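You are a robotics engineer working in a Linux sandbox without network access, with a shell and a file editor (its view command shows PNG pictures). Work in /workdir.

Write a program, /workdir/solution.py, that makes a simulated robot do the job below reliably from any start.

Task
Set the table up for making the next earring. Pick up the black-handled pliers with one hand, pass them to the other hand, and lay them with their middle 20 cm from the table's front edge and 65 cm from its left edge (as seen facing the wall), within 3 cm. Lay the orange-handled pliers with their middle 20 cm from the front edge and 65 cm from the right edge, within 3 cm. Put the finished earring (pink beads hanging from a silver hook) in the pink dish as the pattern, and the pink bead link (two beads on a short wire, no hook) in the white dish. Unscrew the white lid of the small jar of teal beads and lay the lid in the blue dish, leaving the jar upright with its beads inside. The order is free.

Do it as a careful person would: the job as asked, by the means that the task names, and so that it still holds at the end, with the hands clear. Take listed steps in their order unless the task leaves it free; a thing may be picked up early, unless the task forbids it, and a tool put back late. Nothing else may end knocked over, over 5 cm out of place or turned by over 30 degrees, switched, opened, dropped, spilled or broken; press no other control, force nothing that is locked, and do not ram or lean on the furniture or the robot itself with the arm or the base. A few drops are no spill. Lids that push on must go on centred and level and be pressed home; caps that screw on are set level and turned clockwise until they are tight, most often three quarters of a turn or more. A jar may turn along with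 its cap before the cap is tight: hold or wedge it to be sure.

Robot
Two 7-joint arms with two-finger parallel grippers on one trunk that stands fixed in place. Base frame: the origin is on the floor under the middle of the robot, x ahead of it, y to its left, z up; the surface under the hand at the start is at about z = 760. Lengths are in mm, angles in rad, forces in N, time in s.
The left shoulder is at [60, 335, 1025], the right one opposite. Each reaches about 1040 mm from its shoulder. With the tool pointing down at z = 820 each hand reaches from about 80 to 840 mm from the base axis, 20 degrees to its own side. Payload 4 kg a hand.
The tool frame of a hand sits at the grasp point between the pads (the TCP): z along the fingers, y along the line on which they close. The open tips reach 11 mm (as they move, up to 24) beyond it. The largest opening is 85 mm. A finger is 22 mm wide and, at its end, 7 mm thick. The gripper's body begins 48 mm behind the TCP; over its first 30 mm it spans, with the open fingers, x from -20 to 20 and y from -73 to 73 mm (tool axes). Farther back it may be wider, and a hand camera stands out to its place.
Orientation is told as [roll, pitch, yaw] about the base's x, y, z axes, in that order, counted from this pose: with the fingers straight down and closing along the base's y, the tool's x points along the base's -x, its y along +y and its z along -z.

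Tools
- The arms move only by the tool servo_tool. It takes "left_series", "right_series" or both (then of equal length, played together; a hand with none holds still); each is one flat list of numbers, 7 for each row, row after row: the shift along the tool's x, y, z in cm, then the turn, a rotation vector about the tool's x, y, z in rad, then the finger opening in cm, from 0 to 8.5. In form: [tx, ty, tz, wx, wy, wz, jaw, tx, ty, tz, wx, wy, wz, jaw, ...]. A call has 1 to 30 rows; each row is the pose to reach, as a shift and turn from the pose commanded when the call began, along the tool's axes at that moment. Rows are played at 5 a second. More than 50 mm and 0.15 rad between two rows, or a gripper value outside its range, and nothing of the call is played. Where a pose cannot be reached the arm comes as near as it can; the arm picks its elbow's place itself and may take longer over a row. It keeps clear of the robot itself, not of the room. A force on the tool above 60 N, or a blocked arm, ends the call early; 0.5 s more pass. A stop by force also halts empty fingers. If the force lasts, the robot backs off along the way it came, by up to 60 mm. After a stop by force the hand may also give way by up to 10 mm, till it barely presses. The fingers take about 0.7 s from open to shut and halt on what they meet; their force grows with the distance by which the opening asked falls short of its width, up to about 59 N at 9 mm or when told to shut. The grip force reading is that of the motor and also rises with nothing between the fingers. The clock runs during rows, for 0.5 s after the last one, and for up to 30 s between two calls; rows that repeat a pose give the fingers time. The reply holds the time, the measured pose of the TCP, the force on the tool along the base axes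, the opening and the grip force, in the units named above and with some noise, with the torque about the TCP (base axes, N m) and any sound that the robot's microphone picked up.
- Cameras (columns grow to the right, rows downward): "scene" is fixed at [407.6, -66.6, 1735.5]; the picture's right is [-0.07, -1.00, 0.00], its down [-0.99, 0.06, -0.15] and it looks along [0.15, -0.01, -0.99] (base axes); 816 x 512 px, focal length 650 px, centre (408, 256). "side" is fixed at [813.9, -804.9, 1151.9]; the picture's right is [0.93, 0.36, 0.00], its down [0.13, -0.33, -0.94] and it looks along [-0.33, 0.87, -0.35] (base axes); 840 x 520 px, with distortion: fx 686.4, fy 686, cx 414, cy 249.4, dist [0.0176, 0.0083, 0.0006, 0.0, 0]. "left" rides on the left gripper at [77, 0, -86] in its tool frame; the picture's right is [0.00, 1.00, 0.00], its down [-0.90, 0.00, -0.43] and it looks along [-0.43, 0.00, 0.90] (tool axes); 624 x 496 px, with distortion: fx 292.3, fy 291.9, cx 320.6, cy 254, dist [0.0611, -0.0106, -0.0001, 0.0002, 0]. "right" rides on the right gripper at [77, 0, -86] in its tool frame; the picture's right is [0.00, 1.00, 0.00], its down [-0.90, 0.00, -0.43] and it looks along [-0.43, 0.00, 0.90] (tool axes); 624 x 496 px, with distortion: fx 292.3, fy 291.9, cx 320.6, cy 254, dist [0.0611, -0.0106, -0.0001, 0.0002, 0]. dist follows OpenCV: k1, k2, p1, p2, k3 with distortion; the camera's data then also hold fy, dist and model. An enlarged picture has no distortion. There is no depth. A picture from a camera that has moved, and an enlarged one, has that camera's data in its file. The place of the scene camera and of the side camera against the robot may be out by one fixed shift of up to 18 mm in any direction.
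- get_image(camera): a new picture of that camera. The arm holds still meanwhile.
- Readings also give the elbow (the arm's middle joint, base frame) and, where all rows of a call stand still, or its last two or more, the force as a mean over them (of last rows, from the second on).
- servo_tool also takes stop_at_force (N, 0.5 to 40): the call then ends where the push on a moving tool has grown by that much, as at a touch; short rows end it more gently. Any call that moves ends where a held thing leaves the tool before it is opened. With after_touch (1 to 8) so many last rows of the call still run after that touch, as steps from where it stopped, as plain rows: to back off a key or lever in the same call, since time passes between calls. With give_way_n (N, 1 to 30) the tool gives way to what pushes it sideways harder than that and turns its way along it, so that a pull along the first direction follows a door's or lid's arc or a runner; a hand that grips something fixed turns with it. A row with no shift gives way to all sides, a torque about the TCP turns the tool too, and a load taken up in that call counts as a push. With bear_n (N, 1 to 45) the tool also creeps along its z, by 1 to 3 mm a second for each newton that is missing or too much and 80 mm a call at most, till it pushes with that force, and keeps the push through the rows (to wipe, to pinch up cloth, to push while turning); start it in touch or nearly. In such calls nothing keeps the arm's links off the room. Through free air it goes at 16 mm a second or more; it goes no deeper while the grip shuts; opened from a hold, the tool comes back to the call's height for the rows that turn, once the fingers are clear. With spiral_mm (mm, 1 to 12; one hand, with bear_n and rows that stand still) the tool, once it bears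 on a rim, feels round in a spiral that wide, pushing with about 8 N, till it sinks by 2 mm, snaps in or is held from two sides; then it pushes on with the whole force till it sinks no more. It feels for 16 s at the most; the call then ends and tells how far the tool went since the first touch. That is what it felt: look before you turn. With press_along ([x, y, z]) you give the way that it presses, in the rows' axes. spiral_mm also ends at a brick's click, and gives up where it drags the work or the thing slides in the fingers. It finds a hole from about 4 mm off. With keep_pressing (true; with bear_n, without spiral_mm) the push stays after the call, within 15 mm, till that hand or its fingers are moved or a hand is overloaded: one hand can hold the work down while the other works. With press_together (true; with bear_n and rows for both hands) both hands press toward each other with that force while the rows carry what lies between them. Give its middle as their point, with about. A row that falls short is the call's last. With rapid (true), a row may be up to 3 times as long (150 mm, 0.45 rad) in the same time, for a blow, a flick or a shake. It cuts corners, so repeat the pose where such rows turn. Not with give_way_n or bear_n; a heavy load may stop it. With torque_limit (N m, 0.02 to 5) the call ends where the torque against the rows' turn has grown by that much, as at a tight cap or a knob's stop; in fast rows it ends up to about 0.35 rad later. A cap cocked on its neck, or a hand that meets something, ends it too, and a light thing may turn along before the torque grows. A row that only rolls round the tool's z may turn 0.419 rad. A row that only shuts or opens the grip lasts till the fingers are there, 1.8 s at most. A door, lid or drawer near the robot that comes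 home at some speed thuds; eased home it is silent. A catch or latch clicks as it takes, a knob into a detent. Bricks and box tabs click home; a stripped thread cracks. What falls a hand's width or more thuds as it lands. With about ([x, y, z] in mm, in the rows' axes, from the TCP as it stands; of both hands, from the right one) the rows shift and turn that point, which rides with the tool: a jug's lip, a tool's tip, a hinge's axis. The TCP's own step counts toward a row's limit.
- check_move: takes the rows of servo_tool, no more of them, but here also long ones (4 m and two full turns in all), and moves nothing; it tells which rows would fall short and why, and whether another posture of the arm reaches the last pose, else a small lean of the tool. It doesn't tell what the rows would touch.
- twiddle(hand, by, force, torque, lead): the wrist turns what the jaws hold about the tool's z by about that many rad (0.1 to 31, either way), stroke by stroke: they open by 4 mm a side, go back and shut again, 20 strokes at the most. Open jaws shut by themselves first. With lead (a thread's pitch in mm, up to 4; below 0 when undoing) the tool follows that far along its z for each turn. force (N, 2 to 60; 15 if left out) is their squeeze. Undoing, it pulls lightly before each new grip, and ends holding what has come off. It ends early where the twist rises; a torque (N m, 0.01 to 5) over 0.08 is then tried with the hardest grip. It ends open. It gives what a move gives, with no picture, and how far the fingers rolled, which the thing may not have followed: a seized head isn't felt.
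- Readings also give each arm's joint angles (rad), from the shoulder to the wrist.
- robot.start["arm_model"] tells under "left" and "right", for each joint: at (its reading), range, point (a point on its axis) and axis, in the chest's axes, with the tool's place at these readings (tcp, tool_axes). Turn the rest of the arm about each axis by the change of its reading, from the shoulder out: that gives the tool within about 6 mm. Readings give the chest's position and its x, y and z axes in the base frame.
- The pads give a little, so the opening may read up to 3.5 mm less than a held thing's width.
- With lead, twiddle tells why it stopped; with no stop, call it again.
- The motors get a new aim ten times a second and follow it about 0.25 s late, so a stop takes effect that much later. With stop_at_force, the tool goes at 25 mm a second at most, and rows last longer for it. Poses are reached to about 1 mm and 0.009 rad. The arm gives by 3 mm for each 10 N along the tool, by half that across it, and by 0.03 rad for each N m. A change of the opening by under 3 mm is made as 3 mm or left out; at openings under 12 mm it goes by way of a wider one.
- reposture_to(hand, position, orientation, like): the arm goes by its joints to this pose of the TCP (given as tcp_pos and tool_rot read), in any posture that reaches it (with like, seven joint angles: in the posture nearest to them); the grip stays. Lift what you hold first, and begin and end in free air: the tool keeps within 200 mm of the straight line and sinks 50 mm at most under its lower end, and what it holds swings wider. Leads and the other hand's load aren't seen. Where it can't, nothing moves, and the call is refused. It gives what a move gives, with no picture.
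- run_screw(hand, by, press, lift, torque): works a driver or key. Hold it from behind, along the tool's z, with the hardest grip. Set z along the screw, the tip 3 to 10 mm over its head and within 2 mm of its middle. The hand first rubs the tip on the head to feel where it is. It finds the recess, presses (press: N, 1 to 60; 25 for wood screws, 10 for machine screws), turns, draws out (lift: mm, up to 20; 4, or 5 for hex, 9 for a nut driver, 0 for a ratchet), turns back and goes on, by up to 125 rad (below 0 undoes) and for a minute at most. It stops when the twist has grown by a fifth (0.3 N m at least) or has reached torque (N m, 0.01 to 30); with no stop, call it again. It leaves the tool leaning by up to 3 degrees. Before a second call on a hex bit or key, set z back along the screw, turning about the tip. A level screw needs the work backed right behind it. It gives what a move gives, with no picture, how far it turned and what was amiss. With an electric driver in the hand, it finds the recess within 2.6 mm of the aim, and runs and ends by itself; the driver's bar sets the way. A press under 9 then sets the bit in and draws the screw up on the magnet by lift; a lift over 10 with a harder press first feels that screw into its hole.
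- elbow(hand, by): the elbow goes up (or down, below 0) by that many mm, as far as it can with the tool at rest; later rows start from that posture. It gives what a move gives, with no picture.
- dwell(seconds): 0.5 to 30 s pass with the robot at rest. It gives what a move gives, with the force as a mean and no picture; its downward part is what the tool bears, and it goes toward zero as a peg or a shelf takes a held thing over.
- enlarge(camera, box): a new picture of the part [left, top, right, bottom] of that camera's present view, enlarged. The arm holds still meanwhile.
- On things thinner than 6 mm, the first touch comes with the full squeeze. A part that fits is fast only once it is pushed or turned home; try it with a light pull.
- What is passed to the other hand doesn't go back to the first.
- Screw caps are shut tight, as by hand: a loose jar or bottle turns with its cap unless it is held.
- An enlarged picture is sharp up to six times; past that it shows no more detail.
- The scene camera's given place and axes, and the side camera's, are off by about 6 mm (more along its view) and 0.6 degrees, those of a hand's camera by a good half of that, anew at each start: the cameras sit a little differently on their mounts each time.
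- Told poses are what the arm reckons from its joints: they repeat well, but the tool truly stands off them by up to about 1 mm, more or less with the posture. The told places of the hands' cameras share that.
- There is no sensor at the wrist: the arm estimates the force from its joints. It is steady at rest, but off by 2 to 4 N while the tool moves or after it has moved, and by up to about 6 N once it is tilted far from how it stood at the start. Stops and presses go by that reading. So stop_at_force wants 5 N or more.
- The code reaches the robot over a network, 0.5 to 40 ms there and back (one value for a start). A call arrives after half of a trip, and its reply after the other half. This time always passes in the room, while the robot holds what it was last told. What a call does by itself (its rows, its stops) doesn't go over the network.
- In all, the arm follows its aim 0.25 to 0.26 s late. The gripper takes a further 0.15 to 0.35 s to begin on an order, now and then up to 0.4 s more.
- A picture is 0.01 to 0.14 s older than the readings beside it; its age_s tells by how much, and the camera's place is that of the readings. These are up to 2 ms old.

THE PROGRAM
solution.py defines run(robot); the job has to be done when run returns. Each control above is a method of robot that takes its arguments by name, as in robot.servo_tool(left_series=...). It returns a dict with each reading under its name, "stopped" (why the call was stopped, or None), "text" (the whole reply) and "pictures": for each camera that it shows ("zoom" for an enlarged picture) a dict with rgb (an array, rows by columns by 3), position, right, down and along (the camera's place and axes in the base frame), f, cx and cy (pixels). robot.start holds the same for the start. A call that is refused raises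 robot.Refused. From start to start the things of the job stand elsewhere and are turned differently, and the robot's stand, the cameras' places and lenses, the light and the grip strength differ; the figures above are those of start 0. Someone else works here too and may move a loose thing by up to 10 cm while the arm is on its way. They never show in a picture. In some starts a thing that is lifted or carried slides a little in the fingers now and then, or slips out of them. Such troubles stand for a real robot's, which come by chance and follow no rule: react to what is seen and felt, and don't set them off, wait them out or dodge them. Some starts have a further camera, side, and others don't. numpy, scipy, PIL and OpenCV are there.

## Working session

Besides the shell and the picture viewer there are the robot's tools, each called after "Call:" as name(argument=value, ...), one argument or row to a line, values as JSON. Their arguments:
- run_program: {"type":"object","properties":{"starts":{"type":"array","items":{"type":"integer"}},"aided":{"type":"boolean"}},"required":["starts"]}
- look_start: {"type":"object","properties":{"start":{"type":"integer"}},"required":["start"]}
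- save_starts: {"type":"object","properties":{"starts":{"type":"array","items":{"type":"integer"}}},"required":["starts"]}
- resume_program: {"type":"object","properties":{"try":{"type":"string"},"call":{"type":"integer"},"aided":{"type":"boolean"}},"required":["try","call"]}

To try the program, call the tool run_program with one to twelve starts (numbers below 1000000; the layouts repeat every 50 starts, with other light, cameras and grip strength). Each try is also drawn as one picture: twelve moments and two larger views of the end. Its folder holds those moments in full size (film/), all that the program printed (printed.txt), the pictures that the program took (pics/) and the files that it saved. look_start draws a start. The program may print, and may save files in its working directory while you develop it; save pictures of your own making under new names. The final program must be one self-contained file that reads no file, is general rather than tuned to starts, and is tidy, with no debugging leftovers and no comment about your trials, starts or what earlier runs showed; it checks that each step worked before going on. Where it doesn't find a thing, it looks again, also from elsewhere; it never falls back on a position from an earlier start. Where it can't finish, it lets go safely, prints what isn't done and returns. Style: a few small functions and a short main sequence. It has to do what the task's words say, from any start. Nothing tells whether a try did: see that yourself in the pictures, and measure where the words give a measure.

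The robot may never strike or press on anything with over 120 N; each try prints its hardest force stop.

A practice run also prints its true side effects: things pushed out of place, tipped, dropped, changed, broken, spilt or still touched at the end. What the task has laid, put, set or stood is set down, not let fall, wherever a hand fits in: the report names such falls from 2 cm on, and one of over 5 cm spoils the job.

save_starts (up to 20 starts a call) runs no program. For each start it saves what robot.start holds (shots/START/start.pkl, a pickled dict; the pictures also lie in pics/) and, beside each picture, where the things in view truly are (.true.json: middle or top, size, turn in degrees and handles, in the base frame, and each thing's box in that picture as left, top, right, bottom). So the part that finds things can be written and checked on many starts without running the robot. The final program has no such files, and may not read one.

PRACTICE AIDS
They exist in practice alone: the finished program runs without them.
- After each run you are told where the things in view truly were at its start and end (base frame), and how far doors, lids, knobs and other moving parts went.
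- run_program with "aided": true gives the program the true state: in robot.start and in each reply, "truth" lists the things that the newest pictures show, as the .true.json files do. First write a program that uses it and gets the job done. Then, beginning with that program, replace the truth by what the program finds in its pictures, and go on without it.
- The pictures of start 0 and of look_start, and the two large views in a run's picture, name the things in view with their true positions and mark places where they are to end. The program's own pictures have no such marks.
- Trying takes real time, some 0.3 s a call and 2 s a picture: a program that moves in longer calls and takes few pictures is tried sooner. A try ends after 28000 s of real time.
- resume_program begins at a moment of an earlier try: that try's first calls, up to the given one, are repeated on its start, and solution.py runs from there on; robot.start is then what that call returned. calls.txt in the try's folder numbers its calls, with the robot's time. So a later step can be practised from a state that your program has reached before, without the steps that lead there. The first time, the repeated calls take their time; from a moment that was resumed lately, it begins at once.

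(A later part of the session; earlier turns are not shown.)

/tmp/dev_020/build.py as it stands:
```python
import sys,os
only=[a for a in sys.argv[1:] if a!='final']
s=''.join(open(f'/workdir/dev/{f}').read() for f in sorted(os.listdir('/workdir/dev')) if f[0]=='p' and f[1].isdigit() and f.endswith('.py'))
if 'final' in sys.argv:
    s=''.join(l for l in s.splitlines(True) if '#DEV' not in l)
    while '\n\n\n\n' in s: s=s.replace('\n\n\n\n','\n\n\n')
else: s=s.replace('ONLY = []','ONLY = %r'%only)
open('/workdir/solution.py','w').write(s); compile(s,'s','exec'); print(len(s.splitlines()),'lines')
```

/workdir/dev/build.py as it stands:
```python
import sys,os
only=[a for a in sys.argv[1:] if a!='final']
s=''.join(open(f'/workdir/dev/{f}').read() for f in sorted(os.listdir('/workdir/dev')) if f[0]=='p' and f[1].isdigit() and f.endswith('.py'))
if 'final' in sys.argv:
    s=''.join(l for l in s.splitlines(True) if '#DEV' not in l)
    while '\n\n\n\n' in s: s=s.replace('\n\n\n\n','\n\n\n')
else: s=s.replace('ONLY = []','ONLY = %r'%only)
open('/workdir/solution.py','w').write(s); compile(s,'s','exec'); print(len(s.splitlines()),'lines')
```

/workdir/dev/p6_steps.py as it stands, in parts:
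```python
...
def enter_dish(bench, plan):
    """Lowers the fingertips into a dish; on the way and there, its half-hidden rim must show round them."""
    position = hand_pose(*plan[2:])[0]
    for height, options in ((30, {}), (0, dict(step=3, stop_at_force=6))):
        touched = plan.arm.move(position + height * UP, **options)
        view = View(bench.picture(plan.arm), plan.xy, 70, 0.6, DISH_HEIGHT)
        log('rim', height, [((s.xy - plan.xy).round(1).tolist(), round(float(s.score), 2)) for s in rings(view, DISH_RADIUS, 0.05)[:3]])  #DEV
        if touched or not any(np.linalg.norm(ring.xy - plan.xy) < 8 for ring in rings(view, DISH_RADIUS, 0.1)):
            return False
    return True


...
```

```bash
cd /workdir/dev; sed -i 's/for ring in rings(view, DISH_RADIUS, 0.1)):/for ring in rings(view, DISH_RADIUS, 0.14)):/' p6_steps.py; python build.py; sed -n '/^def enter_dish/,/^def meeting/p' p6_steps.py | grep -v DEV
```

```text
1471 lines
def enter_dish(bench, plan):
    """Lowers the fingertips into a dish; on the way and there, its half-hidden rim must show round them."""
    position = hand_pose(*plan[2:])[0]
    for height, options in ((30, {}), (0, dict(step=3, stop_at_force=6))):
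        touched = plan.arm.move(position + height * UP, **options)
        view = View(bench.picture(plan.arm), plan.xy, 70, 0.6, DISH_HEIGHT)
        if touched or not any(np.linalg.norm(ring.xy - plan.xy) < 8 for ring in rings(view, DISH_RADIUS, 0.14)):
            return False
    return True


def slide_dish(bench, dish, goal):
    """Draws a dish a little away from a goal, with the fingertips inside it; once only, unless it is moved since."""
    xy = bench.places[dish].xy
    left_at, drawn = bench.history.get(dish, (np.inf, 0.0))
    if np.linalg.norm(xy - left_at) < 20:
        return
    distance = min(DISH_CLEARANCE + 15 - np.linalg.norm(xy - goal), LEEWAY)
    crowding = bench.ground.crowding(xy, {n: s for n, s in bench.places.items() if n != dish})
    rim = above(DISH_RADIUS * unit(YAWS).T, 0)
    way = min((yaw for yaw in YAWS if np.linalg.norm(drawn + distance * unit(yaw)) < LEEWAY + 0.1),
              key=lambda yaw: crowding(rim + [*(xy + distance * unit(yaw)), 0])
              - np.linalg.norm(xy + distance * unit(yaw) - goal) / 10)
    plan = line_up(bench, lambda: [Plan(0, arm, DISH_HOLD, bench.places[dish].xy, yaw, 0.0)
                                   for arm in bench.arms for yaw in (way, way + np.pi)], dish)
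    if np.linalg.norm(plan.xy - xy) > 8:
        return
    arm, position, shift = plan.arm, hand_pose(*plan[2:])[0], distance * unit(way)
    if enter_dish(bench, plan):
        bench.history[dish] = (xy + shift, drawn + shift)
        arm.move(position + [*(shift + 11 * unit(way)), 0], step=4)
        arm.move(position + [*shift, 0])
    arm.rise(CARRY)
    bench.find(dish)


def make_room(bench, goal):
    """Looks at the goal, and slides a dish that stands on it just far enough."""
    bench.glance(bench.look(goal), goal)
    for dish in 3 * DISHES:
        if dish in bench.places and np.linalg.norm(bench.places[dish].xy - goal) < DISH_CLEARANCE:
            slide_dish(bench, dish, goal)


def meeting(giver, taker, hold, place):
```

Call:
run_program(
  starts=[4301,4303,4305,4308,4310,4314,4318,4321,4323,4324,4325,4327],
)

```text
start 4301: the program ran to its end; ended at 452 s after 341 calls; force stops 0; side effects: none; picture: runs/050_start4301/film.png
truly, at the start (base frame, mm): flat-nose pliers middle [739.0, 86.0, 765.0], turned -90.0 degrees; work table top [650.0, 150.0, 760.0], turned -90.0 degrees; round-nose pliers middle [658.0, 74.0, 766.0], turned -90.0 degrees; sorting dish middle [521.0, -198.0, 772.0], turned 88.0 degrees; bead link middle [694.0, 246.0, 763.0], turned 114.0 degrees; sorting dish middle [573.0, -14.0, 772.0], turned 175.0 degrees; teal bead jar middle [480.0, -90.0, 789.0], turned -90.0 degrees; sorting dish middle [435.0, 249.0, 772.0], turned -96.0 degrees; jar lid middle [480.0, -90.0, 815.0], turned -90.0 degrees; brass bangle middle [620.0, -270.0, 762.0], turned -90.0 degrees; steel bangle middle [650.0, -185.0, 762.0], turned -90.0 degrees; ear hook middle [605.0, 226.0, 761.0], turned -29.0 degrees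; ear hook middle [621.0, 200.0, 761.0], turned -5.0 degrees; ear hook middle [593.0, 305.0, 761.0], turned -35.0 degrees; ear hook middle [620.0, 195.0, 761.0], turned -92.0 degrees; ear hook middle [621.0, 169.0, 761.0], turned 9.0 degrees
truly, at the end (base frame, mm): flat-nose pliers middle [449.0, 270.0, 765.0], turned 142.0 degrees; work table top [650.0, 150.0, 760.0], turned -90.0 degrees; round-nose pliers middle [456.0, 50.0, 766.0], turned -99.0 degrees; bead earring middle [525.0, -193.0, 765.0], turned 70.0 degrees; sorting dish middle [521.0, -198.0, 772.0], turned 88.0 degrees; bead link middle [573.0, -15.0, 767.0], turned 44.0 degrees; sorting dish middle [573.0, -14.0, 772.0], turned 175.0 degrees; teal bead jar middle [482.0, -94.0, 789.0], turned -75.0 degrees; sorting dish middle [401.0, 225.0, 772.0], turned -92.0 degrees; water jug middle [630.0, -525.0, 832.0], turned -70.0 degrees; kitchen scale tare button middle [524.0, 715.0, 779.0], slid to -0.0 (shut 0.0, open 2.0); sponge middle [580.0, -380.0, 776.0]; kitchen scale middle [610.0, 770.0, 769.0], turned -90.0 degrees; brass bangle middle [620.0, -270.0, 762.0], turned -90.0 degrees; bead drop middle [539.0, -203.0, 767.0], turned to -2.2 degrees (shut -125.0, open 125.0); flat-nose pliers handle middle [483.0, 251.0, 764.0], turned to -0.0 degrees (shut 0.0, open 24.0)
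truly, parts that move: kitchen scale tare button slides from 0 (shut) to 2 (open) mm: -0 at the start, -0 to -0 on the way, -0 at the end; cleaner time key slides from 0 (shut) to 2 (open) mm: -0 at the start, -0 to -0 on the way, -0 at the end; cleaner start key slides from 0 (shut) to 2 (open) mm: -0 at the start, -0 to -0 on the way, -0 at the end; round-nose pliers handle turns from 0 (shut) to 15 (open) degrees: -0 at the start, -0 to -0 on the way, -0 at the end; flat-nose pliers handle turns from 0 (shut) to 24 (open) degrees: -0 at the start, -0 to -0 on the way, -0 at the end; bead drop turns from -125 (shut) to 125 (open) degrees: -101.7 at the start, -101.7 to -2.2 on the way, -2.2 at the end; cleaner lid turns from 0 (shut) to 100 (open) degrees: -0 at the start, -0 to -0 on the way, -0 at the end
Interrupted: stopped in row 4 (right hand): the held thing left the tool; the commanded pose is now the measured one

start 4303: the program ran to its end; ended at 399 s after 298 calls; force stops 0; side effects: none; picture: runs/050_start4303/film.png
truly, at the start (base frame, mm): flat-nose pliers middle [789.0, -14.0, 765.0], turned -90.0 degrees; work table top [700.0, 50.0, 760.0], turned -90.0 degrees; round-nose pliers middle [652.0, -70.0, 766.0], turned -90.0 degrees; sorting dish middle [760.0, -210.0, 772.0], turned -90.0 degrees; bead link middle [744.0, 146.0, 763.0], turned 114.0 degrees; sorting dish middle [422.0, -257.0, 772.0], turned -1.0 degrees; teal bead jar middle [530.0, -190.0, 789.0], turned -90.0 degrees; sorting dish middle [405.0, -56.0, 772.0], turned -177.0 degrees; jar lid middle [530.0, -190.0, 815.0], turned -90.0 degrees; bead drop middle [593.0, 236.0, 763.0], turned to -101.7 degrees (shut -125.0, open 125.0); round-nose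 pliers handle middle [626.0, -74.0, 766.0], turned to -0.0 degrees (shut 0.0, open 15.0)
truly, at the end (base frame, mm): flat-nose pliers middle [504.0, 161.0, 765.0], turned 66.0 degrees; work table top [700.0, 50.0, 760.0], turned -90.0 degrees; round-nose pliers middle [507.0, -49.0, 766.0], turned -73.0 degrees; bead earring middle [750.0, -211.0, 765.0], turned 155.0 degrees; sorting dish middle [760.0, -210.0, 772.0], turned -90.0 degrees; bead link middle [423.0, -256.0, 767.0], turned 54.0 degrees; sorting dish middle [422.0, -257.0, 772.0], turned -1.0 degrees; teal bead jar middle [528.0, -190.0, 789.0], turned -90.0 degrees; sorting dish middle [405.0, -55.0, 772.0], turned -177.0 degrees; kitchen scale tare button middle [574.0, 615.0, 779.0], slid to -0.0 (shut 0.0, open 2.0); sponge middle [630.0, -480.0, 776.0]; water jug middle [680.0, -625.0, 832.0], turned -70.0 degrees; kitchen scale middle [660.0, 670.0, 769.0], turned -90.0 degrees; brass bangle middle [670.0, -370.0, 762.0], turned -90.0 degrees; steel bangle middle [700.0, -285.0, 762.0], turned -90.0 degrees
truly, parts that move: bead drop turns from -125 (shut) to 125 (open) degrees: -101.7 at the start, -125 to -100.3 on the way, -124.6 at the end; round-nose pliers handle turns from 0 (shut) to 15 (open) degrees: -0 at the start, -0 to -0 on the way, -0 at the end; kitchen scale tare button slides from 0 (shut) to 2 (open) mm: -0 at the start, -0 to -0 on the way, -0 at the end; cleaner start key slides from 0 (shut) to 2 (open) mm: -0 at the start, -0 to -0 on the way, -0 at the end; cleaner time key slides from 0 (shut) to 2 (open) mm: -0 at the start, -0 to -0 on the way, -0 at the end; flat-nose pliers handle turns from 0 (shut) to 24 (open) degrees: -0 at the start, -0 to -0 on the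 way, -0 at the end; pin end turns from 0 (shut) to 85 (open) degrees: -0 at the start, -0 to -0 on the way, 0 at the end; pin end turns from 0 (shut) to 85 (open) degrees: -0 at the start, -0 to -0 on the way, -0 at the end

start 4305: the program ran to its end; ended at 400 s after 296 calls; force stops 0; side effects: none; picture: runs/050_start4305/film.png
truly, at the start (base frame, mm): flat-nose pliers middle [739.0, 36.0, 765.0], turned -90.0 degrees; work table top [650.0, 100.0, 760.0], turned -90.0 degrees; round-nose pliers middle [535.0, 14.0, 766.0], turned -90.0 degrees; bead earring middle [490.0, 92.0, 761.0], turned 169.0 degrees; sorting dish middle [710.0, -160.0, 772.0], turned -90.0 degrees; bead link middle [694.0, 196.0, 763.0], turned 114.0 degrees; sorting dish middle [389.0, -142.0, 772.0], turned 117.0 degrees; teal bead jar middle [480.0, -140.0, 789.0], turned -90.0 degrees; sorting dish middle [370.0, 34.0, 772.0], turned 43.0 degrees; jar lid middle [480.0, -140.0, 815.0], turned -90.0 degrees; ear hook middle [592.0, 255.0, 761.0], turned -35.0 degrees; ear hook middle [605.0, 176.0, 761.0], turned -29.0 degrees; bead drop middle [504.0, 96.0, 763.0], turned to -101.7 degrees (shut -125.0, open 125.0); head pin middle [589.0, 313.0, 761.0], turned -178.0 degrees; ear hook middle [621.0, 150.0, 761.0], turned -5.0 degrees; round-nose pliers handle middle [509.0, 10.0, 766.0], turned to -0.0 degrees (shut 0.0, open 15.0)
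truly, at the end (base frame, mm): flat-nose pliers middle [451.0, 211.0, 765.0], turned 81.0 degrees; work table top [650.0, 100.0, 760.0], turned -90.0 degrees; round-nose pliers middle [457.0, -2.0, 766.0], turned -87.0 degrees; sorting dish middle [710.0, -160.0, 772.0], turned -90.0 degrees; bead link middle [389.0, -143.0, 767.0], turned 43.0 degrees; sorting dish middle [389.0, -142.0, 772.0], turned 117.0 degrees; teal bead jar middle [479.0, -139.0, 789.0], turned -90.0 degrees; sorting dish middle [370.0, 35.0, 772.0], turned 43.0 degrees; kitchen scale tare button middle [524.0, 665.0, 779.0], slid to -0.0 (shut 0.0, open 2.0); water jug middle [630.0, -575.0, 832.0], turned -70.0 degrees; sponge middle [580.0, -430.0, 776.0]; kitchen scale middle [610.0, 720.0, 769.0], turned -90.0 degrees; brass bangle middle [620.0, -320.0, 762.0], turned -90.0 degrees; steel bangle middle [650.0, -235.0, 762.0], turned -90.0 degrees; teardrop pendant mould middle [750.0, 630.0, 764.0], turned -90.0 degrees; cleaner start key middle [786.0, -466.0, 802.0], slid to -0.0 (shut 0.0, open 2.0)
truly, parts that move: bead drop turns from -125 (shut) to 125 (open) degrees: -101.7 at the start, -125 to -100.2 on the way, -124.3 at the end; round-nose pliers handle turns from 0 (shut) to 15 (open) degrees: -0 at the start, -0 to -0 on the way, -0 at the end; kitchen scale tare button slides from 0 (shut) to 2 (open) mm: -0 at the start, -0 to -0 on the way, -0 at the end; cleaner start key slides from 0 (shut) to 2 (open) mm: -0 at the start, -0 to -0 on the way, -0 at the end; flat-nose pliers handle turns from 0 (shut) to 24 (open) degrees: -0 at the start, -0 to -0 on the way, -0 at the end; hook eye turns from 0 (shut) to 70 (open) degrees: -0 at the start, -0 to -0 on the way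, -0 at the end; phone side button slides from 0 (shut) to 1 (open) mm: -0 at the start, -0 to -0 on the way, -0 at the end; pin end turns from 0 (shut) to 85 (open) degrees: -0 at the start, -0 to -0 on the way, -0 at the end

start 4308: the program ran to its end; ended at 366 s after 290 calls; force stops 0; side effects: none; picture: runs/050_start4308/film.png
truly, at the start (base frame, mm): flat-nose pliers middle [739.0, 86.0, 765.0], turned -90.0 degrees; work table top [650.0, 150.0, 760.0], turned -90.0 degrees; round-nose pliers middle [611.0, 53.0, 766.0], turned -90.0 degrees; bead earring middle [684.0, 195.0, 761.0], turned -105.0 degrees; sorting dish middle [637.0, -71.0, 772.0], turned -100.0 degrees; bead link middle [694.0, 246.0, 763.0], turned 114.0 degrees; sorting dish middle [400.0, -208.0, 772.0], turned 89.0 degrees; teal bead jar middle [480.0, -90.0, 789.0], turned -90.0 degrees; sorting dish middle [365.0, 54.0, 772.0], turned -88.0 degrees; ear hook middle [593.0, 305.0, 761.0], turned -35.0 degrees; ear hook middle [621.0, 200.0, 761.0], turned -5.0 degrees; ear hook middle [620.0, 195.0, 761.0], turned -92.0 degrees; ear hook middle [621.0, 169.0, 761.0], turned 9.0 degrees; jar lid middle [480.0, -90.0, 815.0], turned -90.0 degrees; head pin middle [568.0, 364.0, 761.0], turned 160.0 degrees; head pin middle [572.0, 364.0, 761.0], turned 164.0 degrees
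truly, at the end (base frame, mm): flat-nose pliers middle [450.0, 263.0, 765.0], turned 81.0 degrees; work table top [650.0, 150.0, 760.0], turned -90.0 degrees; round-nose pliers middle [460.0, 46.0, 766.0], turned -73.0 degrees; sorting dish middle [637.0, -71.0, 772.0], turned -100.0 degrees; bead link middle [400.0, -209.0, 767.0], turned 45.0 degrees; sorting dish middle [400.0, -208.0, 772.0], turned 89.0 degrees; teal bead jar middle [480.0, -93.0, 789.0], turned -75.0 degrees; sorting dish middle [366.0, 53.0, 772.0], turned -88.0 degrees; water jug middle [630.0, -525.0, 832.0], turned -70.0 degrees; kitchen scale tare button middle [524.0, 715.0, 779.0], slid to -0.0 (shut 0.0, open 2.0); sponge middle [580.0, -380.0, 776.0]; kitchen scale middle [610.0, 770.0, 769.0], turned -90.0 degrees; brass bangle middle [620.0, -270.0, 762.0], turned -90.0 degrees; cleaner start key middle [786.0, -416.0, 802.0], slid to -0.0 (shut 0.0, open 2.0); teardrop pendant mould middle [750.0, 680.0, 764.0], turned -90.0 degrees; flat-nose pliers handle middle [450.0, 224.0, 764.0], turned to -0.0 degrees (shut 0.0, open 24.0)
truly, parts that move: kitchen scale tare button slides from 0 (shut) to 2 (open) mm: -0 at the start, -0 to -0 on the way, -0 at the end; cleaner time key slides from 0 (shut) to 2 (open) mm: -0 at the start, -0 to -0 on the way, -0 at the end; cleaner start key slides from 0 (shut) to 2 (open) mm: -0 at the start, -0 to -0 on the way, -0 at the end; flat-nose pliers handle turns from 0 (shut) to 24 (open) degrees: -0 at the start, -0 to -0 on the way, -0 at the end; round-nose pliers handle turns from 0 (shut) to 15 (open) degrees: -0 at the start, -0 to -0 on the way, -0 at the end; bead drop turns from -125 (shut) to 125 (open) degrees: -101.7 at the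 start, -101.7 to -8 on the way, -9.6 at the end; hook eye turns from 0 (shut) to 70 (open) degrees: -0 at the start, -0 to -0 on the way, -0 at the end; pin end turns from 0 (shut) to 85 (open) degrees: 0 at the start, 0 to 0 on the way, 0 at the end

start 4310: the program ran to its end; ended at 378 s after 306 calls; force stops 0; side effects: none; picture: runs/050_start4310/film.png
truly, at the start (base frame, mm): flat-nose pliers middle [789.0, 86.0, 765.0], turned -90.0 degrees; work table top [700.0, 150.0, 760.0], turned -90.0 degrees; round-nose pliers middle [711.0, 33.0, 766.0], turned -90.0 degrees; bead earring middle [568.0, 340.0, 761.0], turned 33.0 degrees; sorting dish middle [631.0, -33.0, 772.0], turned -1.0 degrees; bead link middle [744.0, 246.0, 763.0], turned 114.0 degrees; sorting dish middle [558.0, -218.0, 772.0], turned -125.0 degrees; teal bead jar middle [530.0, -90.0, 789.0], turned -90.0 degrees; sorting dish middle [475.0, 31.0, 772.0], turned -75.0 degrees; bead drop middle [562.0, 327.0, 763.0], turned to -101.7 degrees (shut -125.0, open 125.0); ear hook middle [643.0, 305.0, 761.0], turned -35.0 degrees; jar lid middle [530.0, -90.0, 815.0], turned -90.0 degrees; head pin middle [631.0, 363.0, 761.0], turned 174.0 degrees; head pin middle [635.0, 366.0, 761.0], turned 178.0 degrees; head pin middle [647.0, 363.0, 761.0], turned -169.0 degrees; round-nose pliers handle middle [685.0, 29.0, 766.0], turned to -0.0 degrees (shut 0.0, open 15.0)
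truly, at the end (base frame, mm): flat-nose pliers middle [502.0, 260.0, 765.0], turned 81.0 degrees; work table top [700.0, 150.0, 760.0], turned -90.0 degrees; round-nose pliers middle [492.0, 55.0, 766.0], turned 126.0 degrees; sorting dish middle [625.0, -32.0, 772.0], turned -1.0 degrees; bead link middle [557.0, -219.0, 767.0], turned 27.0 degrees; sorting dish middle [558.0, -218.0, 772.0], turned -125.0 degrees; teal bead jar middle [531.0, -92.0, 789.0], turned -90.0 degrees; sorting dish middle [443.0, 0.0, 772.0], turned -73.0 degrees; water jug middle [680.0, -525.0, 832.0], turned -70.0 degrees; kitchen scale tare button middle [574.0, 715.0, 779.0], slid to -0.0 (shut 0.0, open 2.0); sponge middle [630.0, -380.0, 776.0]; kitchen scale middle [660.0, 770.0, 769.0], turned -90.0 degrees; brass bangle middle [670.0, -270.0, 762.0], turned -90.0 degrees; flat-nose pliers handle middle [502.0, 221.0, 764.0], turned to -0.0 degrees (shut 0.0, open 24.0)
truly, parts that move: bead drop turns from -125 (shut) to 125 (open) degrees: -101.7 at the start, -125 to -101.7 on the way, -124.2 at the end; round-nose pliers handle turns from 0 (shut) to 15 (open) degrees: -0 at the start, -0 to -0 on the way, -0 at the end; kitchen scale tare button slides from 0 (shut) to 2 (open) mm: -0 at the start, -0 to -0 on the way, -0 at the end; cleaner start key slides from 0 (shut) to 2 (open) mm: -0 at the start, -0 to -0 on the way, -0 at the end; flat-nose pliers handle turns from 0 (shut) to 24 (open) degrees: -0 at the start, -0 to -0 on the way, -0 at the end; hook eye turns from 0 (shut) to 70 (open) degrees: -0 at the start, -0 to -0 on the way, -0 at the end; pin end turns from 0 (shut) to 85 (open) degrees: 0 at the start, 0 to 0 on the way, 0 at the end; cleaner time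 key slides from 0 (shut) to 2 (open) mm: -0 at the start, -0 to -0 on the way, -0 at the end

start 4314: the program ran to its end; ended at 394 s after 316 calls; force stops 0; side effects: none; picture: runs/050_start4314/film.png
truly, at the start (base frame, mm): flat-nose pliers middle [739.0, 36.0, 765.0], turned -90.0 degrees; work table top [650.0, 100.0, 760.0], turned -90.0 degrees; round-nose pliers middle [551.0, -14.0, 766.0], turned -90.0 degrees; bead earring middle [602.0, 76.0, 761.0], turned -157.0 degrees; sorting dish middle [710.0, -160.0, 772.0], turned -90.0 degrees; bead link middle [694.0, 196.0, 763.0], turned 114.0 degrees; sorting dish middle [473.0, -289.0, 772.0], turned 153.0 degrees; teal bead jar middle [480.0, -140.0, 789.0], turned -90.0 degrees; sorting dish middle [454.0, 260.0, 772.0], turned 53.0 degrees; jar lid middle [480.0, -140.0, 815.0], turned -90.0 degrees; brass bangle middle [620.0, -320.0, 762.0], turned -90.0 degrees; steel bangle middle [650.0, -235.0, 762.0], turned -90.0 degrees; sponge middle [580.0, -430.0, 776.0]; round-nose pliers handle middle [525.0, -18.0, 766.0], turned to -0.0 degrees (shut 0.0, open 15.0); ear hook middle [605.0, 176.0, 761.0], turned -29.0 degrees; ear hook middle [593.0, 255.0, 761.0], turned -35.0 degrees
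truly, at the end (base frame, mm): flat-nose pliers middle [457.0, 178.0, 765.0], turned -69.0 degrees; work table top [650.0, 100.0, 760.0], turned -90.0 degrees; round-nose pliers middle [457.0, -1.0, 766.0], turned -102.0 degrees; bead earring middle [699.0, -162.0, 765.0], turned 157.0 degrees; sorting dish middle [710.0, -160.0, 772.0], turned -90.0 degrees; bead link middle [473.0, -289.0, 767.0], turned 44.0 degrees; sorting dish middle [473.0, -289.0, 772.0], turned 153.0 degrees; teal bead jar middle [479.0, -137.0, 789.0], turned -86.0 degrees; sorting dish middle [442.0, 266.0, 772.0], turned 54.0 degrees; kitchen scale tare button middle [524.0, 665.0, 779.0], slid to -0.0 (shut 0.0, open 2.0); water jug middle [630.0, -575.0, 832.0], turned -70.0 degrees; sponge middle [580.0, -430.0, 776.0]; kitchen scale middle [610.0, 720.0, 769.0], turned -90.0 degrees; brass bangle middle [620.0, -320.0, 762.0], turned -90.0 degrees; head pin middle [568.0, 314.0, 761.0], turned 160.0 degrees; head pin middle [572.0, 314.0, 761.0], turned 164.0 degrees
truly, parts that move: round-nose pliers handle turns from 0 (shut) to 15 (open) degrees: -0 at the start, -0 to -0 on the way, -0 at the end; kitchen scale tare button slides from 0 (shut) to 2 (open) mm: -0 at the start, -0 to -0 on the way, -0 at the end; cleaner start key slides from 0 (shut) to 2 (open) mm: -0 at the start, -0 to -0 on the way, -0 at the end; bead drop turns from -125 (shut) to 125 (open) degrees: -101.7 at the start, -125 to -100.7 on the way, -124.5 at the end; hook eye turns from 0 (shut) to 70 (open) degrees: -0 at the start, -0 to -0 on the way, -0 at the end; hook eye turns from 0 (shut) to 70 (open) degrees: -0 at the start, -0 to -0 on the way, -0 at the end; hook eye turns from 0 (shut) to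 70 (open) degrees: -0 at the start, -0 to -0 on the way, -0 at the end; hook eye turns from 0 (shut) to 70 (open) degrees: -0 at the start, -0 to -0 on the way, -0 at the end

start 4318: the program ran to its end; ended at 371 s after 294 calls; force stops 0; side effects: none; picture: runs/050_start4318/film.png
truly, at the start (base frame, mm): flat-nose pliers middle [839.0, 36.0, 765.0], turned -90.0 degrees; work table top [750.0, 100.0, 760.0], turned -90.0 degrees; round-nose pliers middle [717.0, -7.0, 766.0], turned -90.0 degrees; bead earring middle [667.0, 25.0, 761.0], turned -135.0 degrees; sorting dish middle [810.0, -160.0, 772.0], turned -90.0 degrees; bead link middle [794.0, 196.0, 763.0], turned 114.0 degrees; sorting dish middle [618.0, -236.0, 772.0], turned -146.0 degrees; teal bead jar middle [580.0, -140.0, 789.0], turned -90.0 degrees; sorting dish middle [401.0, 25.0, 772.0], turned 80.0 degrees; jar lid middle [580.0, -140.0, 815.0], turned -90.0 degrees; brass bangle middle [720.0, -320.0, 762.0], turned -90.0 degrees; ear hook middle [692.0, 255.0, 761.0], turned -35.0 degrees; sponge middle [680.0, -430.0, 776.0]; steel bangle middle [750.0, -235.0, 762.0], turned -90.0 degrees; ear hook middle [705.0, 176.0, 761.0], turned -29.0 degrees; ear hook middle [721.0, 150.0, 761.0], turned -5.0 degrees
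truly, at the end (base frame, mm): flat-nose pliers middle [552.0, 208.0, 765.0], turned 66.0 degrees; work table top [750.0, 100.0, 760.0], turned -90.0 degrees; round-nose pliers middle [555.0, -1.0, 766.0], turned -102.0 degrees; bead earring middle [802.0, -164.0, 765.0], turned 167.0 degrees; sorting dish middle [810.0, -160.0, 772.0], turned -90.0 degrees; bead link middle [618.0, -236.0, 767.0], turned 46.0 degrees; sorting dish middle [618.0, -236.0, 772.0], turned -145.0 degrees; teal bead jar middle [580.0, -139.0, 789.0], turned -89.0 degrees; sorting dish middle [401.0, 25.0, 772.0], turned 80.0 degrees; kitchen scale tare button middle [624.0, 665.0, 779.0], slid to -0.0 (shut 0.0, open 2.0); sponge middle [680.0, -430.0, 776.0]; water jug middle [730.0, -575.0, 832.0], turned -70.0 degrees; kitchen scale middle [710.0, 720.0, 769.0], turned -90.0 degrees; brass bangle middle [720.0, -320.0, 762.0], turned -90.0 degrees
truly, parts that move: round-nose pliers handle turns from 0 (shut) to 15 (open) degrees: -0 at the start, -0 to -0 on the way, -0 at the end; kitchen scale tare button slides from 0 (shut) to 2 (open) mm: -0 at the start, -0 to -0 on the way, -0 at the end; bead drop turns from -125 (shut) to 125 (open) degrees: -101.7 at the start, -125 to -101.7 on the way, -123.3 at the end; cleaner start key slides from 0 (shut) to 2 (open) mm: -0 at the start, -0 to -0 on the way, -0 at the end; hook eye turns from 0 (shut) to 70 (open) degrees: -0 at the start, -0 to -0 on the way, -0 at the end; pin end turns from 0 (shut) to 85 (open) degrees: 0 at the start, 0 to 0 on the way, 0 at the end; pin end turns from 0 (shut) to 85 (open) degrees: 0 at the start, 0 to 0 on the way, 0 at the end; pin end turns from 0 (shut) to 85 (open) degrees: 0 at the start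, 0 to 0 on the way, 0 at the end

start 4321: the program ran to its end; ended at 437 s after 308 calls; force stops 0; side effects: none; picture: runs/050_start4321/film.png
truly, at the start (base frame, mm): flat-nose pliers middle [789.0, -14.0, 765.0], turned -90.0 degrees; work table top [700.0, 50.0, 760.0], turned -90.0 degrees; round-nose pliers middle [615.0, -67.0, 766.0], turned -90.0 degrees; bead earring middle [582.0, 194.0, 761.0], turned 66.0 degrees; sorting dish middle [760.0, -210.0, 772.0], turned -90.0 degrees; bead link middle [744.0, 146.0, 763.0], turned 114.0 degrees; sorting dish middle [610.0, -204.0, 772.0], turned -85.0 degrees; teal bead jar middle [530.0, -190.0, 789.0], turned -90.0 degrees; sorting dish middle [387.0, 190.0, 772.0], turned 1.0 degrees; jar lid middle [530.0, -190.0, 815.0], turned -90.0 degrees; brass bangle middle [670.0, -370.0, 762.0], turned -90.0 degrees; round-nose pliers handle middle [589.0, -71.0, 766.0], turned to -0.0 degrees (shut 0.0, open 15.0); steel bangle middle [700.0, -285.0, 762.0], turned -90.0 degrees; bead drop middle [584.0, 180.0, 763.0], turned to -101.7 degrees (shut -125.0, open 125.0); sponge middle [630.0, -480.0, 776.0]; ear hook middle [655.0, 126.0, 761.0], turned -29.0 degrees
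truly, at the end (base frame, mm): flat-nose pliers middle [505.0, 159.0, 765.0], turned 66.0 degrees; work table top [700.0, 50.0, 760.0], turned -90.0 degrees; round-nose pliers middle [508.0, -52.0, 766.0], turned -89.0 degrees; bead earring middle [766.0, -210.0, 765.0], turned -30.0 degrees; sorting dish middle [759.0, -206.0, 772.0], turned -93.0 degrees; bead link middle [610.0, -204.0, 767.0], turned 34.0 degrees; sorting dish middle [610.0, -204.0, 772.0], turned -85.0 degrees; teal bead jar middle [532.0, -191.0, 789.0], turned -90.0 degrees; sorting dish middle [387.0, 188.0, 772.0], turned 0.0 degrees; sponge middle [630.0, -480.0, 776.0]; water jug middle [680.0, -625.0, 832.0], turned -70.0 degrees; brass bangle middle [670.0, -370.0, 762.0], turned -90.0 degrees; steel bangle middle [700.0, -285.0, 762.0], turned -90.0 degrees
truly, parts that move: round-nose pliers handle turns from 0 (shut) to 15 (open) degrees: -0 at the start, -0 to -0 on the way, -0 at the end; bead drop turns from -125 (shut) to 125 (open) degrees: -101.7 at the start, -125 to -100.7 on the way, -121.9 at the end; kitchen scale tare button slides from 0 (shut) to 2 (open) mm: -0 at the start, -0 to -0 on the way, -0 at the end; cleaner start key slides from 0 (shut) to 2 (open) mm: -0 at the start, -0 to -0 on the way, -0 at the end; pin end turns from 0 (shut) to 85 (open) degrees: 0 at the start, 0 to 0 on the way, 0 at the end; flat-nose pliers handle turns from 0 (shut) to 24 (open) degrees: -0 at the start, -0 to -0 on the way, -0 at the end

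start 4323: the program ran to its end; ended at 369 s after 291 calls; force stops 0; side effects: none; picture: runs/050_start4323/film.png
truly, at the start (base frame, mm): flat-nose pliers middle [789.0, 36.0, 765.0], turned -90.0 degrees; work table top [700.0, 100.0, 760.0], turned -90.0 degrees; round-nose pliers middle [635.0, 24.0, 766.0], turned -90.0 degrees; sorting dish middle [760.0, -160.0, 772.0], turned -90.0 degrees; bead link middle [744.0, 196.0, 763.0], turned 114.0 degrees; sorting dish middle [618.0, -133.0, 772.0], turned -173.0 degrees; teal bead jar middle [530.0, -140.0, 789.0], turned -90.0 degrees; sorting dish middle [514.0, 90.0, 772.0], turned 93.0 degrees; jar lid middle [530.0, -140.0, 815.0], turned -90.0 degrees; ear hook middle [655.0, 176.0, 761.0], turned -29.0 degrees; ear hook middle [643.0, 255.0, 761.0], turned -35.0 degrees; ear hook middle [671.0, 150.0, 761.0], turned -5.0 degrees; ear hook middle [670.0, 145.0, 761.0], turned -92.0 degrees; ear hook middle [670.0, 119.0, 761.0], turned -166.0 degrees; round-nose pliers handle middle [609.0, 20.0, 766.0], turned to -0.0 degrees (shut 0.0, open 15.0); ear hook middle [683.0, 237.0, 761.0], turned -151.0 degrees
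truly, at the end (base frame, mm): flat-nose pliers middle [503.0, 213.0, 765.0], turned 66.0 degrees; work table top [700.0, 100.0, 760.0], turned -90.0 degrees; round-nose pliers middle [508.0, -16.0, 766.0], turned -178.0 degrees; bead earring middle [751.0, -163.0, 765.0], turned 165.0 degrees; sorting dish middle [760.0, -160.0, 772.0], turned -90.0 degrees; bead link middle [617.0, -134.0, 767.0], turned 45.0 degrees; sorting dish middle [618.0, -133.0, 772.0], turned -173.0 degrees; teal bead jar middle [531.0, -141.0, 789.0], turned -90.0 degrees; sorting dish middle [514.0, 91.0, 772.0], turned 94.0 degrees; sponge middle [630.0, -430.0, 776.0]; water jug middle [680.0, -575.0, 832.0], turned -70.0 degrees; brass bangle middle [670.0, -320.0, 762.0], turned -90.0 degrees; head pin middle [618.0, 314.0, 761.0], turned 160.0 degrees; head pin middle [622.0, 314.0, 761.0], turned 164.0 degrees; head pin middle [626.0, 313.0, 761.0], turned 169.0 degrees; head pin middle [631.0, 313.0, 761.0], turned 174.0 degrees
truly, parts that move: round-nose pliers handle turns from 0 (shut) to 15 (open) degrees: -0 at the start, -0 to -0 on the way, -0 at the end; kitchen scale tare button slides from 0 (shut) to 2 (open) mm: -0 at the start, -0 to -0 on the way, -0 at the end; cleaner start key slides from 0 (shut) to 2 (open) mm: -0 at the start, -0 to -0 on the way, -0 at the end; flat-nose pliers handle turns from 0 (shut) to 24 (open) degrees: -0 at the start, -0 to -0 on the way, -0 at the end; bead drop turns from -125 (shut) to 125 (open) degrees: -101.7 at the start, -125 to -101.3 on the way, -123.6 at the end; pin end turns from 0 (shut) to 85 (open) degrees: 0 at the start, 0 to 0 on the way, 0 at the end

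start 4324: the program ran to its end; ended at 398 s after 315 calls; force stops 0; side effects: none; picture: runs/050_start4324/film.png
truly, at the start (base frame, mm): flat-nose pliers middle [839.0, -14.0, 765.0], turned -90.0 degrees; work table top [750.0, 50.0, 760.0], turned -90.0 degrees; round-nose pliers middle [738.0, -22.0, 766.0], turned -90.0 degrees; bead earring middle [650.0, -121.0, 761.0], turned 127.0 degrees; sorting dish middle [729.0, -191.0, 772.0], turned -23.0 degrees; bead link middle [794.0, 146.0, 763.0], turned 114.0 degrees; sorting dish middle [605.0, -321.0, 772.0], turned 142.0 degrees; teal bead jar middle [580.0, -190.0, 789.0], turned -90.0 degrees; sorting dish middle [556.0, 175.0, 772.0], turned 113.0 degrees; sponge middle [680.0, -480.0, 776.0]; jar lid middle [580.0, -190.0, 815.0], turned -90.0 degrees; brass bangle middle [720.0, -370.0, 762.0], turned -90.0 degrees; water jug middle [730.0, -625.0, 832.0], turned -70.0 degrees; steel bangle middle [750.0, -285.0, 762.0], turned -90.0 degrees; bead drop middle [663.0, -126.0, 763.0], turned to -101.7 degrees (shut -125.0, open 125.0); cleaner time key middle [886.0, -444.0, 802.0], slid to -0.0 (shut 0.0, open 2.0)
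truly, at the end (base frame, mm): flat-nose pliers middle [545.0, 127.0, 765.0], turned -99.0 degrees; work table top [750.0, 50.0, 760.0], turned -90.0 degrees; round-nose pliers middle [555.0, -54.0, 766.0], turned -117.0 degrees; sorting dish middle [729.0, -191.0, 772.0], turned -23.0 degrees; bead link middle [602.0, -322.0, 767.0], turned 29.0 degrees; sorting dish middle [605.0, -321.0, 772.0], turned 142.0 degrees; teal bead jar middle [579.0, -185.0, 789.0], turned -75.0 degrees; sorting dish middle [574.0, 210.0, 772.0], turned 113.0 degrees; kitchen scale tare button middle [624.0, 615.0, 779.0], slid to -0.0 (shut 0.0, open 2.0); sponge middle [680.0, -480.0, 776.0]; water jug middle [730.0, -625.0, 832.0], turned -70.0 degrees; kitchen scale middle [710.0, 670.0, 769.0], turned -90.0 degrees; brass bangle middle [720.0, -370.0, 762.0], turned -90.0 degrees
truly, parts that move: bead drop turns from -125 (shut) to 125 (open) degrees: -101.7 at the start, -125 to -101.7 on the way, -124.5 at the end; cleaner time key slides from 0 (shut) to 2 (open) mm: -0 at the start, -0 to -0 on the way, -0 at the end; kitchen scale tare button slides from 0 (shut) to 2 (open) mm: -0 at the start, -0 to -0 on the way, -0 at the end; cleaner start key slides from 0 (shut) to 2 (open) mm: -0 at the start, -0 to -0 on the way, -0 at the end; flat-nose pliers handle turns from 0 (shut) to 24 (open) degrees: -0 at the start, -0 to -0 on the way, -0 at the end; round-nose pliers handle turns from 0 (shut) to 15 (open) degrees: -0 at the start, -0 to -0 on the way, -0 at the end; pin end turns from 0 (shut) to 85 (open) degrees: 0 at the start, 0 to 0 on the way, 0 at the end; pin end turns from 0 (shut) to 85 (open) degrees: 0 at the start, 0 to 0 on the way, 0 at the end

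start 4325: the program ran to its end; ended at 1201 s after 918 calls; force stops 0; side effects: dish was pushed out of place; picture: runs/050_start4325/film.png
truly, at the start (base frame, mm): flat-nose pliers middle [789.0, -14.0, 765.0], turned -90.0 degrees; work table top [700.0, 50.0, 760.0], turned -90.0 degrees; round-nose pliers middle [630.0, -25.0, 766.0], turned -90.0 degrees; sorting dish middle [760.0, -210.0, 772.0], turned -90.0 degrees; bead link middle [744.0, 146.0, 763.0], turned 114.0 degrees; sorting dish middle [650.0, -200.0, 772.0], turned -90.0 degrees; teal bead jar middle [530.0, -190.0, 789.0], turned -90.0 degrees; sorting dish middle [390.0, 132.0, 772.0], turned 25.0 degrees; jar lid middle [530.0, -190.0, 815.0], turned -90.0 degrees; brass bangle middle [670.0, -370.0, 762.0], turned -90.0 degrees; steel bangle middle [700.0, -285.0, 762.0], turned -90.0 degrees; sponge middle [630.0, -480.0, 776.0]; round-nose pliers handle middle [604.0, -29.0, 766.0], turned to -0.0 degrees (shut 0.0, open 15.0); ear hook middle [670.0, 95.0, 761.0], turned -92.0 degrees; ear hook middle [670.0, 69.0, 761.0], turned -166.0 degrees; bead drop middle [713.0, -119.0, 763.0], turned to -101.7 degrees (shut -125.0, open 125.0)
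truly, at the end (base frame, mm): flat-nose pliers middle [508.0, 159.0, 765.0], turned 36.0 degrees; work table top [700.0, 50.0, 760.0], turned -90.0 degrees; round-nose pliers middle [506.0, -55.0, 766.0], turned -124.0 degrees; sorting dish middle [759.0, -210.0, 772.0], turned -90.0 degrees; bead link middle [651.0, -198.0, 767.0], turned 55.0 degrees; sorting dish middle [650.0, -200.0, 772.0], turned -90.0 degrees; teal bead jar middle [531.0, -186.0, 789.0], turned -89.0 degrees; sorting dish middle [324.0, 111.0, 772.0], turned 41.0 degrees; kitchen scale tare button middle [574.0, 615.0, 779.0], slid to -0.0 (shut 0.0, open 2.0); sponge middle [630.0, -480.0, 776.0]; water jug middle [674.0, -635.0, 832.0], turned -53.0 degrees; kitchen scale middle [660.0, 670.0, 769.0], turned -90.0 degrees; brass bangle middle [670.0, -370.0, 762.0], turned -90.0 degrees; steel bangle middle [700.0, -285.0, 762.0], turned -90.0 degrees
truly, parts that move: round-nose pliers handle turns from 0 (shut) to 15 (open) degrees: -0 at the start, -0 to -0 on the way, -0 at the end; bead drop turns from -125 (shut) to 125 (open) degrees: -101.7 at the start, -125 to -100.9 on the way, -124.9 at the end; kitchen scale tare button slides from 0 (shut) to 2 (open) mm: -0 at the start, -0 to -0 on the way, -0 at the end; cleaner start key slides from 0 (shut) to 2 (open) mm: -0 at the start, -0 to -0 on the way, -0 at the end; cleaner time key slides from 0 (shut) to 2 (open) mm: -0 at the start, -0 to -0 on the way, -0 at the end; flat-nose pliers handle turns from 0 (shut) to 24 (open) degrees: -0 at the start, -0 to -0 on the way, -0 at the end; pin end turns from 0 (shut) to 85 (open) degrees: 0 at the start, 0 to 0 on the way, 0 at the end; cleaner lid turns from 0 (shut) to 100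 (open) degrees: -0 at the start, -0 to -0 on the way, -0 at the end
Interrupted: a pose is out of reach
Interrupted: the fingers closed on nothing
Interrupted: a pose is out of reach
Interrupted: the lid is not where it should be
Interrupted: the lid is not where it should be
Interrupted: the jar was not found
Interrupted: the jar was not found
Interrupted: the jar was not found
Interrupted: the jar was not found
Interrupted: the jar was not found
Interrupted: the jar was not found
Interrupted: the jar was not found
Interrupted: the jar was not found
Interrupted: the jar was not found
Interrupted: the jar was not found
Interrupted: the jar was not found
Interrupted: the jar was not found
Interrupted: the jar was not found
Not done: unscrew the lid and lay it in the blue dish

start 4327: the program ran to its end; ended at 417 s after 319 calls; force stops 0; side effects: none; picture: runs/050_start4327/film.png
truly, at the start (base frame, mm): flat-nose pliers middle [739.0, 86.0, 765.0], turned -90.0 degrees; work table top [650.0, 150.0, 760.0], turned -90.0 degrees; round-nose pliers middle [619.0, 71.0, 766.0], turned -90.0 degrees; bead earring middle [663.0, -2.0, 761.0], turned -18.0 degrees; sorting dish middle [524.0, -242.0, 772.0], turned -25.0 degrees; bead link middle [694.0, 246.0, 763.0], turned 114.0 degrees; sorting dish middle [600.0, -100.0, 772.0], turned -90.0 degrees; teal bead jar middle [480.0, -90.0, 789.0], turned -90.0 degrees; sorting dish middle [529.0, 27.0, 772.0], turned 15.0 degrees; jar lid middle [480.0, -90.0, 815.0], turned -90.0 degrees; steel bangle middle [650.0, -185.0, 762.0], turned -90.0 degrees; brass bangle middle [620.0, -270.0, 762.0], turned -90.0 degrees; ear hook middle [605.0, 226.0, 761.0], turned -29.0 degrees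; ear hook middle [621.0, 200.0, 761.0], turned -5.0 degrees; ear hook middle [620.0, 195.0, 761.0], turned -92.0 degrees; ear hook middle [621.0, 170.0, 761.0], turned 9.0 degrees
truly, at the end (base frame, mm): flat-nose pliers middle [444.0, 263.0, 765.0], turned 81.0 degrees; work table top [650.0, 150.0, 760.0], turned -90.0 degrees; round-nose pliers middle [457.0, 47.0, 766.0], turned -116.0 degrees; sorting dish middle [524.0, -242.0, 772.0], turned -25.0 degrees; bead link middle [599.0, -100.0, 767.0], turned 30.0 degrees; sorting dish middle [600.0, -100.0, 772.0], turned -90.0 degrees; teal bead jar middle [482.0, -92.0, 789.0], turned -89.0 degrees; sorting dish middle [528.0, 26.0, 772.0], turned 15.0 degrees; water jug middle [630.0, -525.0, 832.0], turned -70.0 degrees; sponge middle [580.0, -380.0, 776.0]; bead drop middle [520.0, -237.0, 767.0], turned to -123.4 degrees (shut -125.0, open 125.0); kitchen scale middle [610.0, 770.0, 769.0], turned -90.0 degrees; head pin middle [589.0, 363.0, 761.0], turned -178.0 degrees; head pin middle [593.0, 364.0, 761.0], turned -174.0 degrees; head pin middle [597.0, 363.0, 761.0], turned -169.0 degrees; head pin middle [601.0, 365.0, 761.0], turned -165.0 degrees
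truly, parts that move: bead drop turns from -125 (shut) to 125 (open) degrees: -101.7 at the start, -125 to -101.7 on the way, -123.4 at the end; kitchen scale tare button slides from 0 (shut) to 2 (open) mm: -0 at the start, -0 to -0 on the way, -0 at the end; cleaner start key slides from 0 (shut) to 2 (open) mm: -0 at the start, -0 to -0 on the way, -0 at the end; cleaner time key slides from 0 (shut) to 2 (open) mm: -0 at the start, -0 to -0 on the way, -0 at the end; round-nose pliers handle turns from 0 (shut) to 15 (open) degrees: -0 at the start, -0 to -0 on the way, -0 at the end; flat-nose pliers handle turns from 0 (shut) to 24 (open) degrees: -0 at the start, -0 to -0 on the way, -0 at the end; cleaner lid turns from 0 (shut) to 100 (open) degrees: -0 at the start, -0 to -0 on the way, -0 at the end
Interrupted: stopped in row 4 (left hand): the held thing left the tool; the commanded pose is now the measured one
Interrupted: stopped in row 3 (left hand): the held thing left the tool; the commanded pose is now the measured one
```

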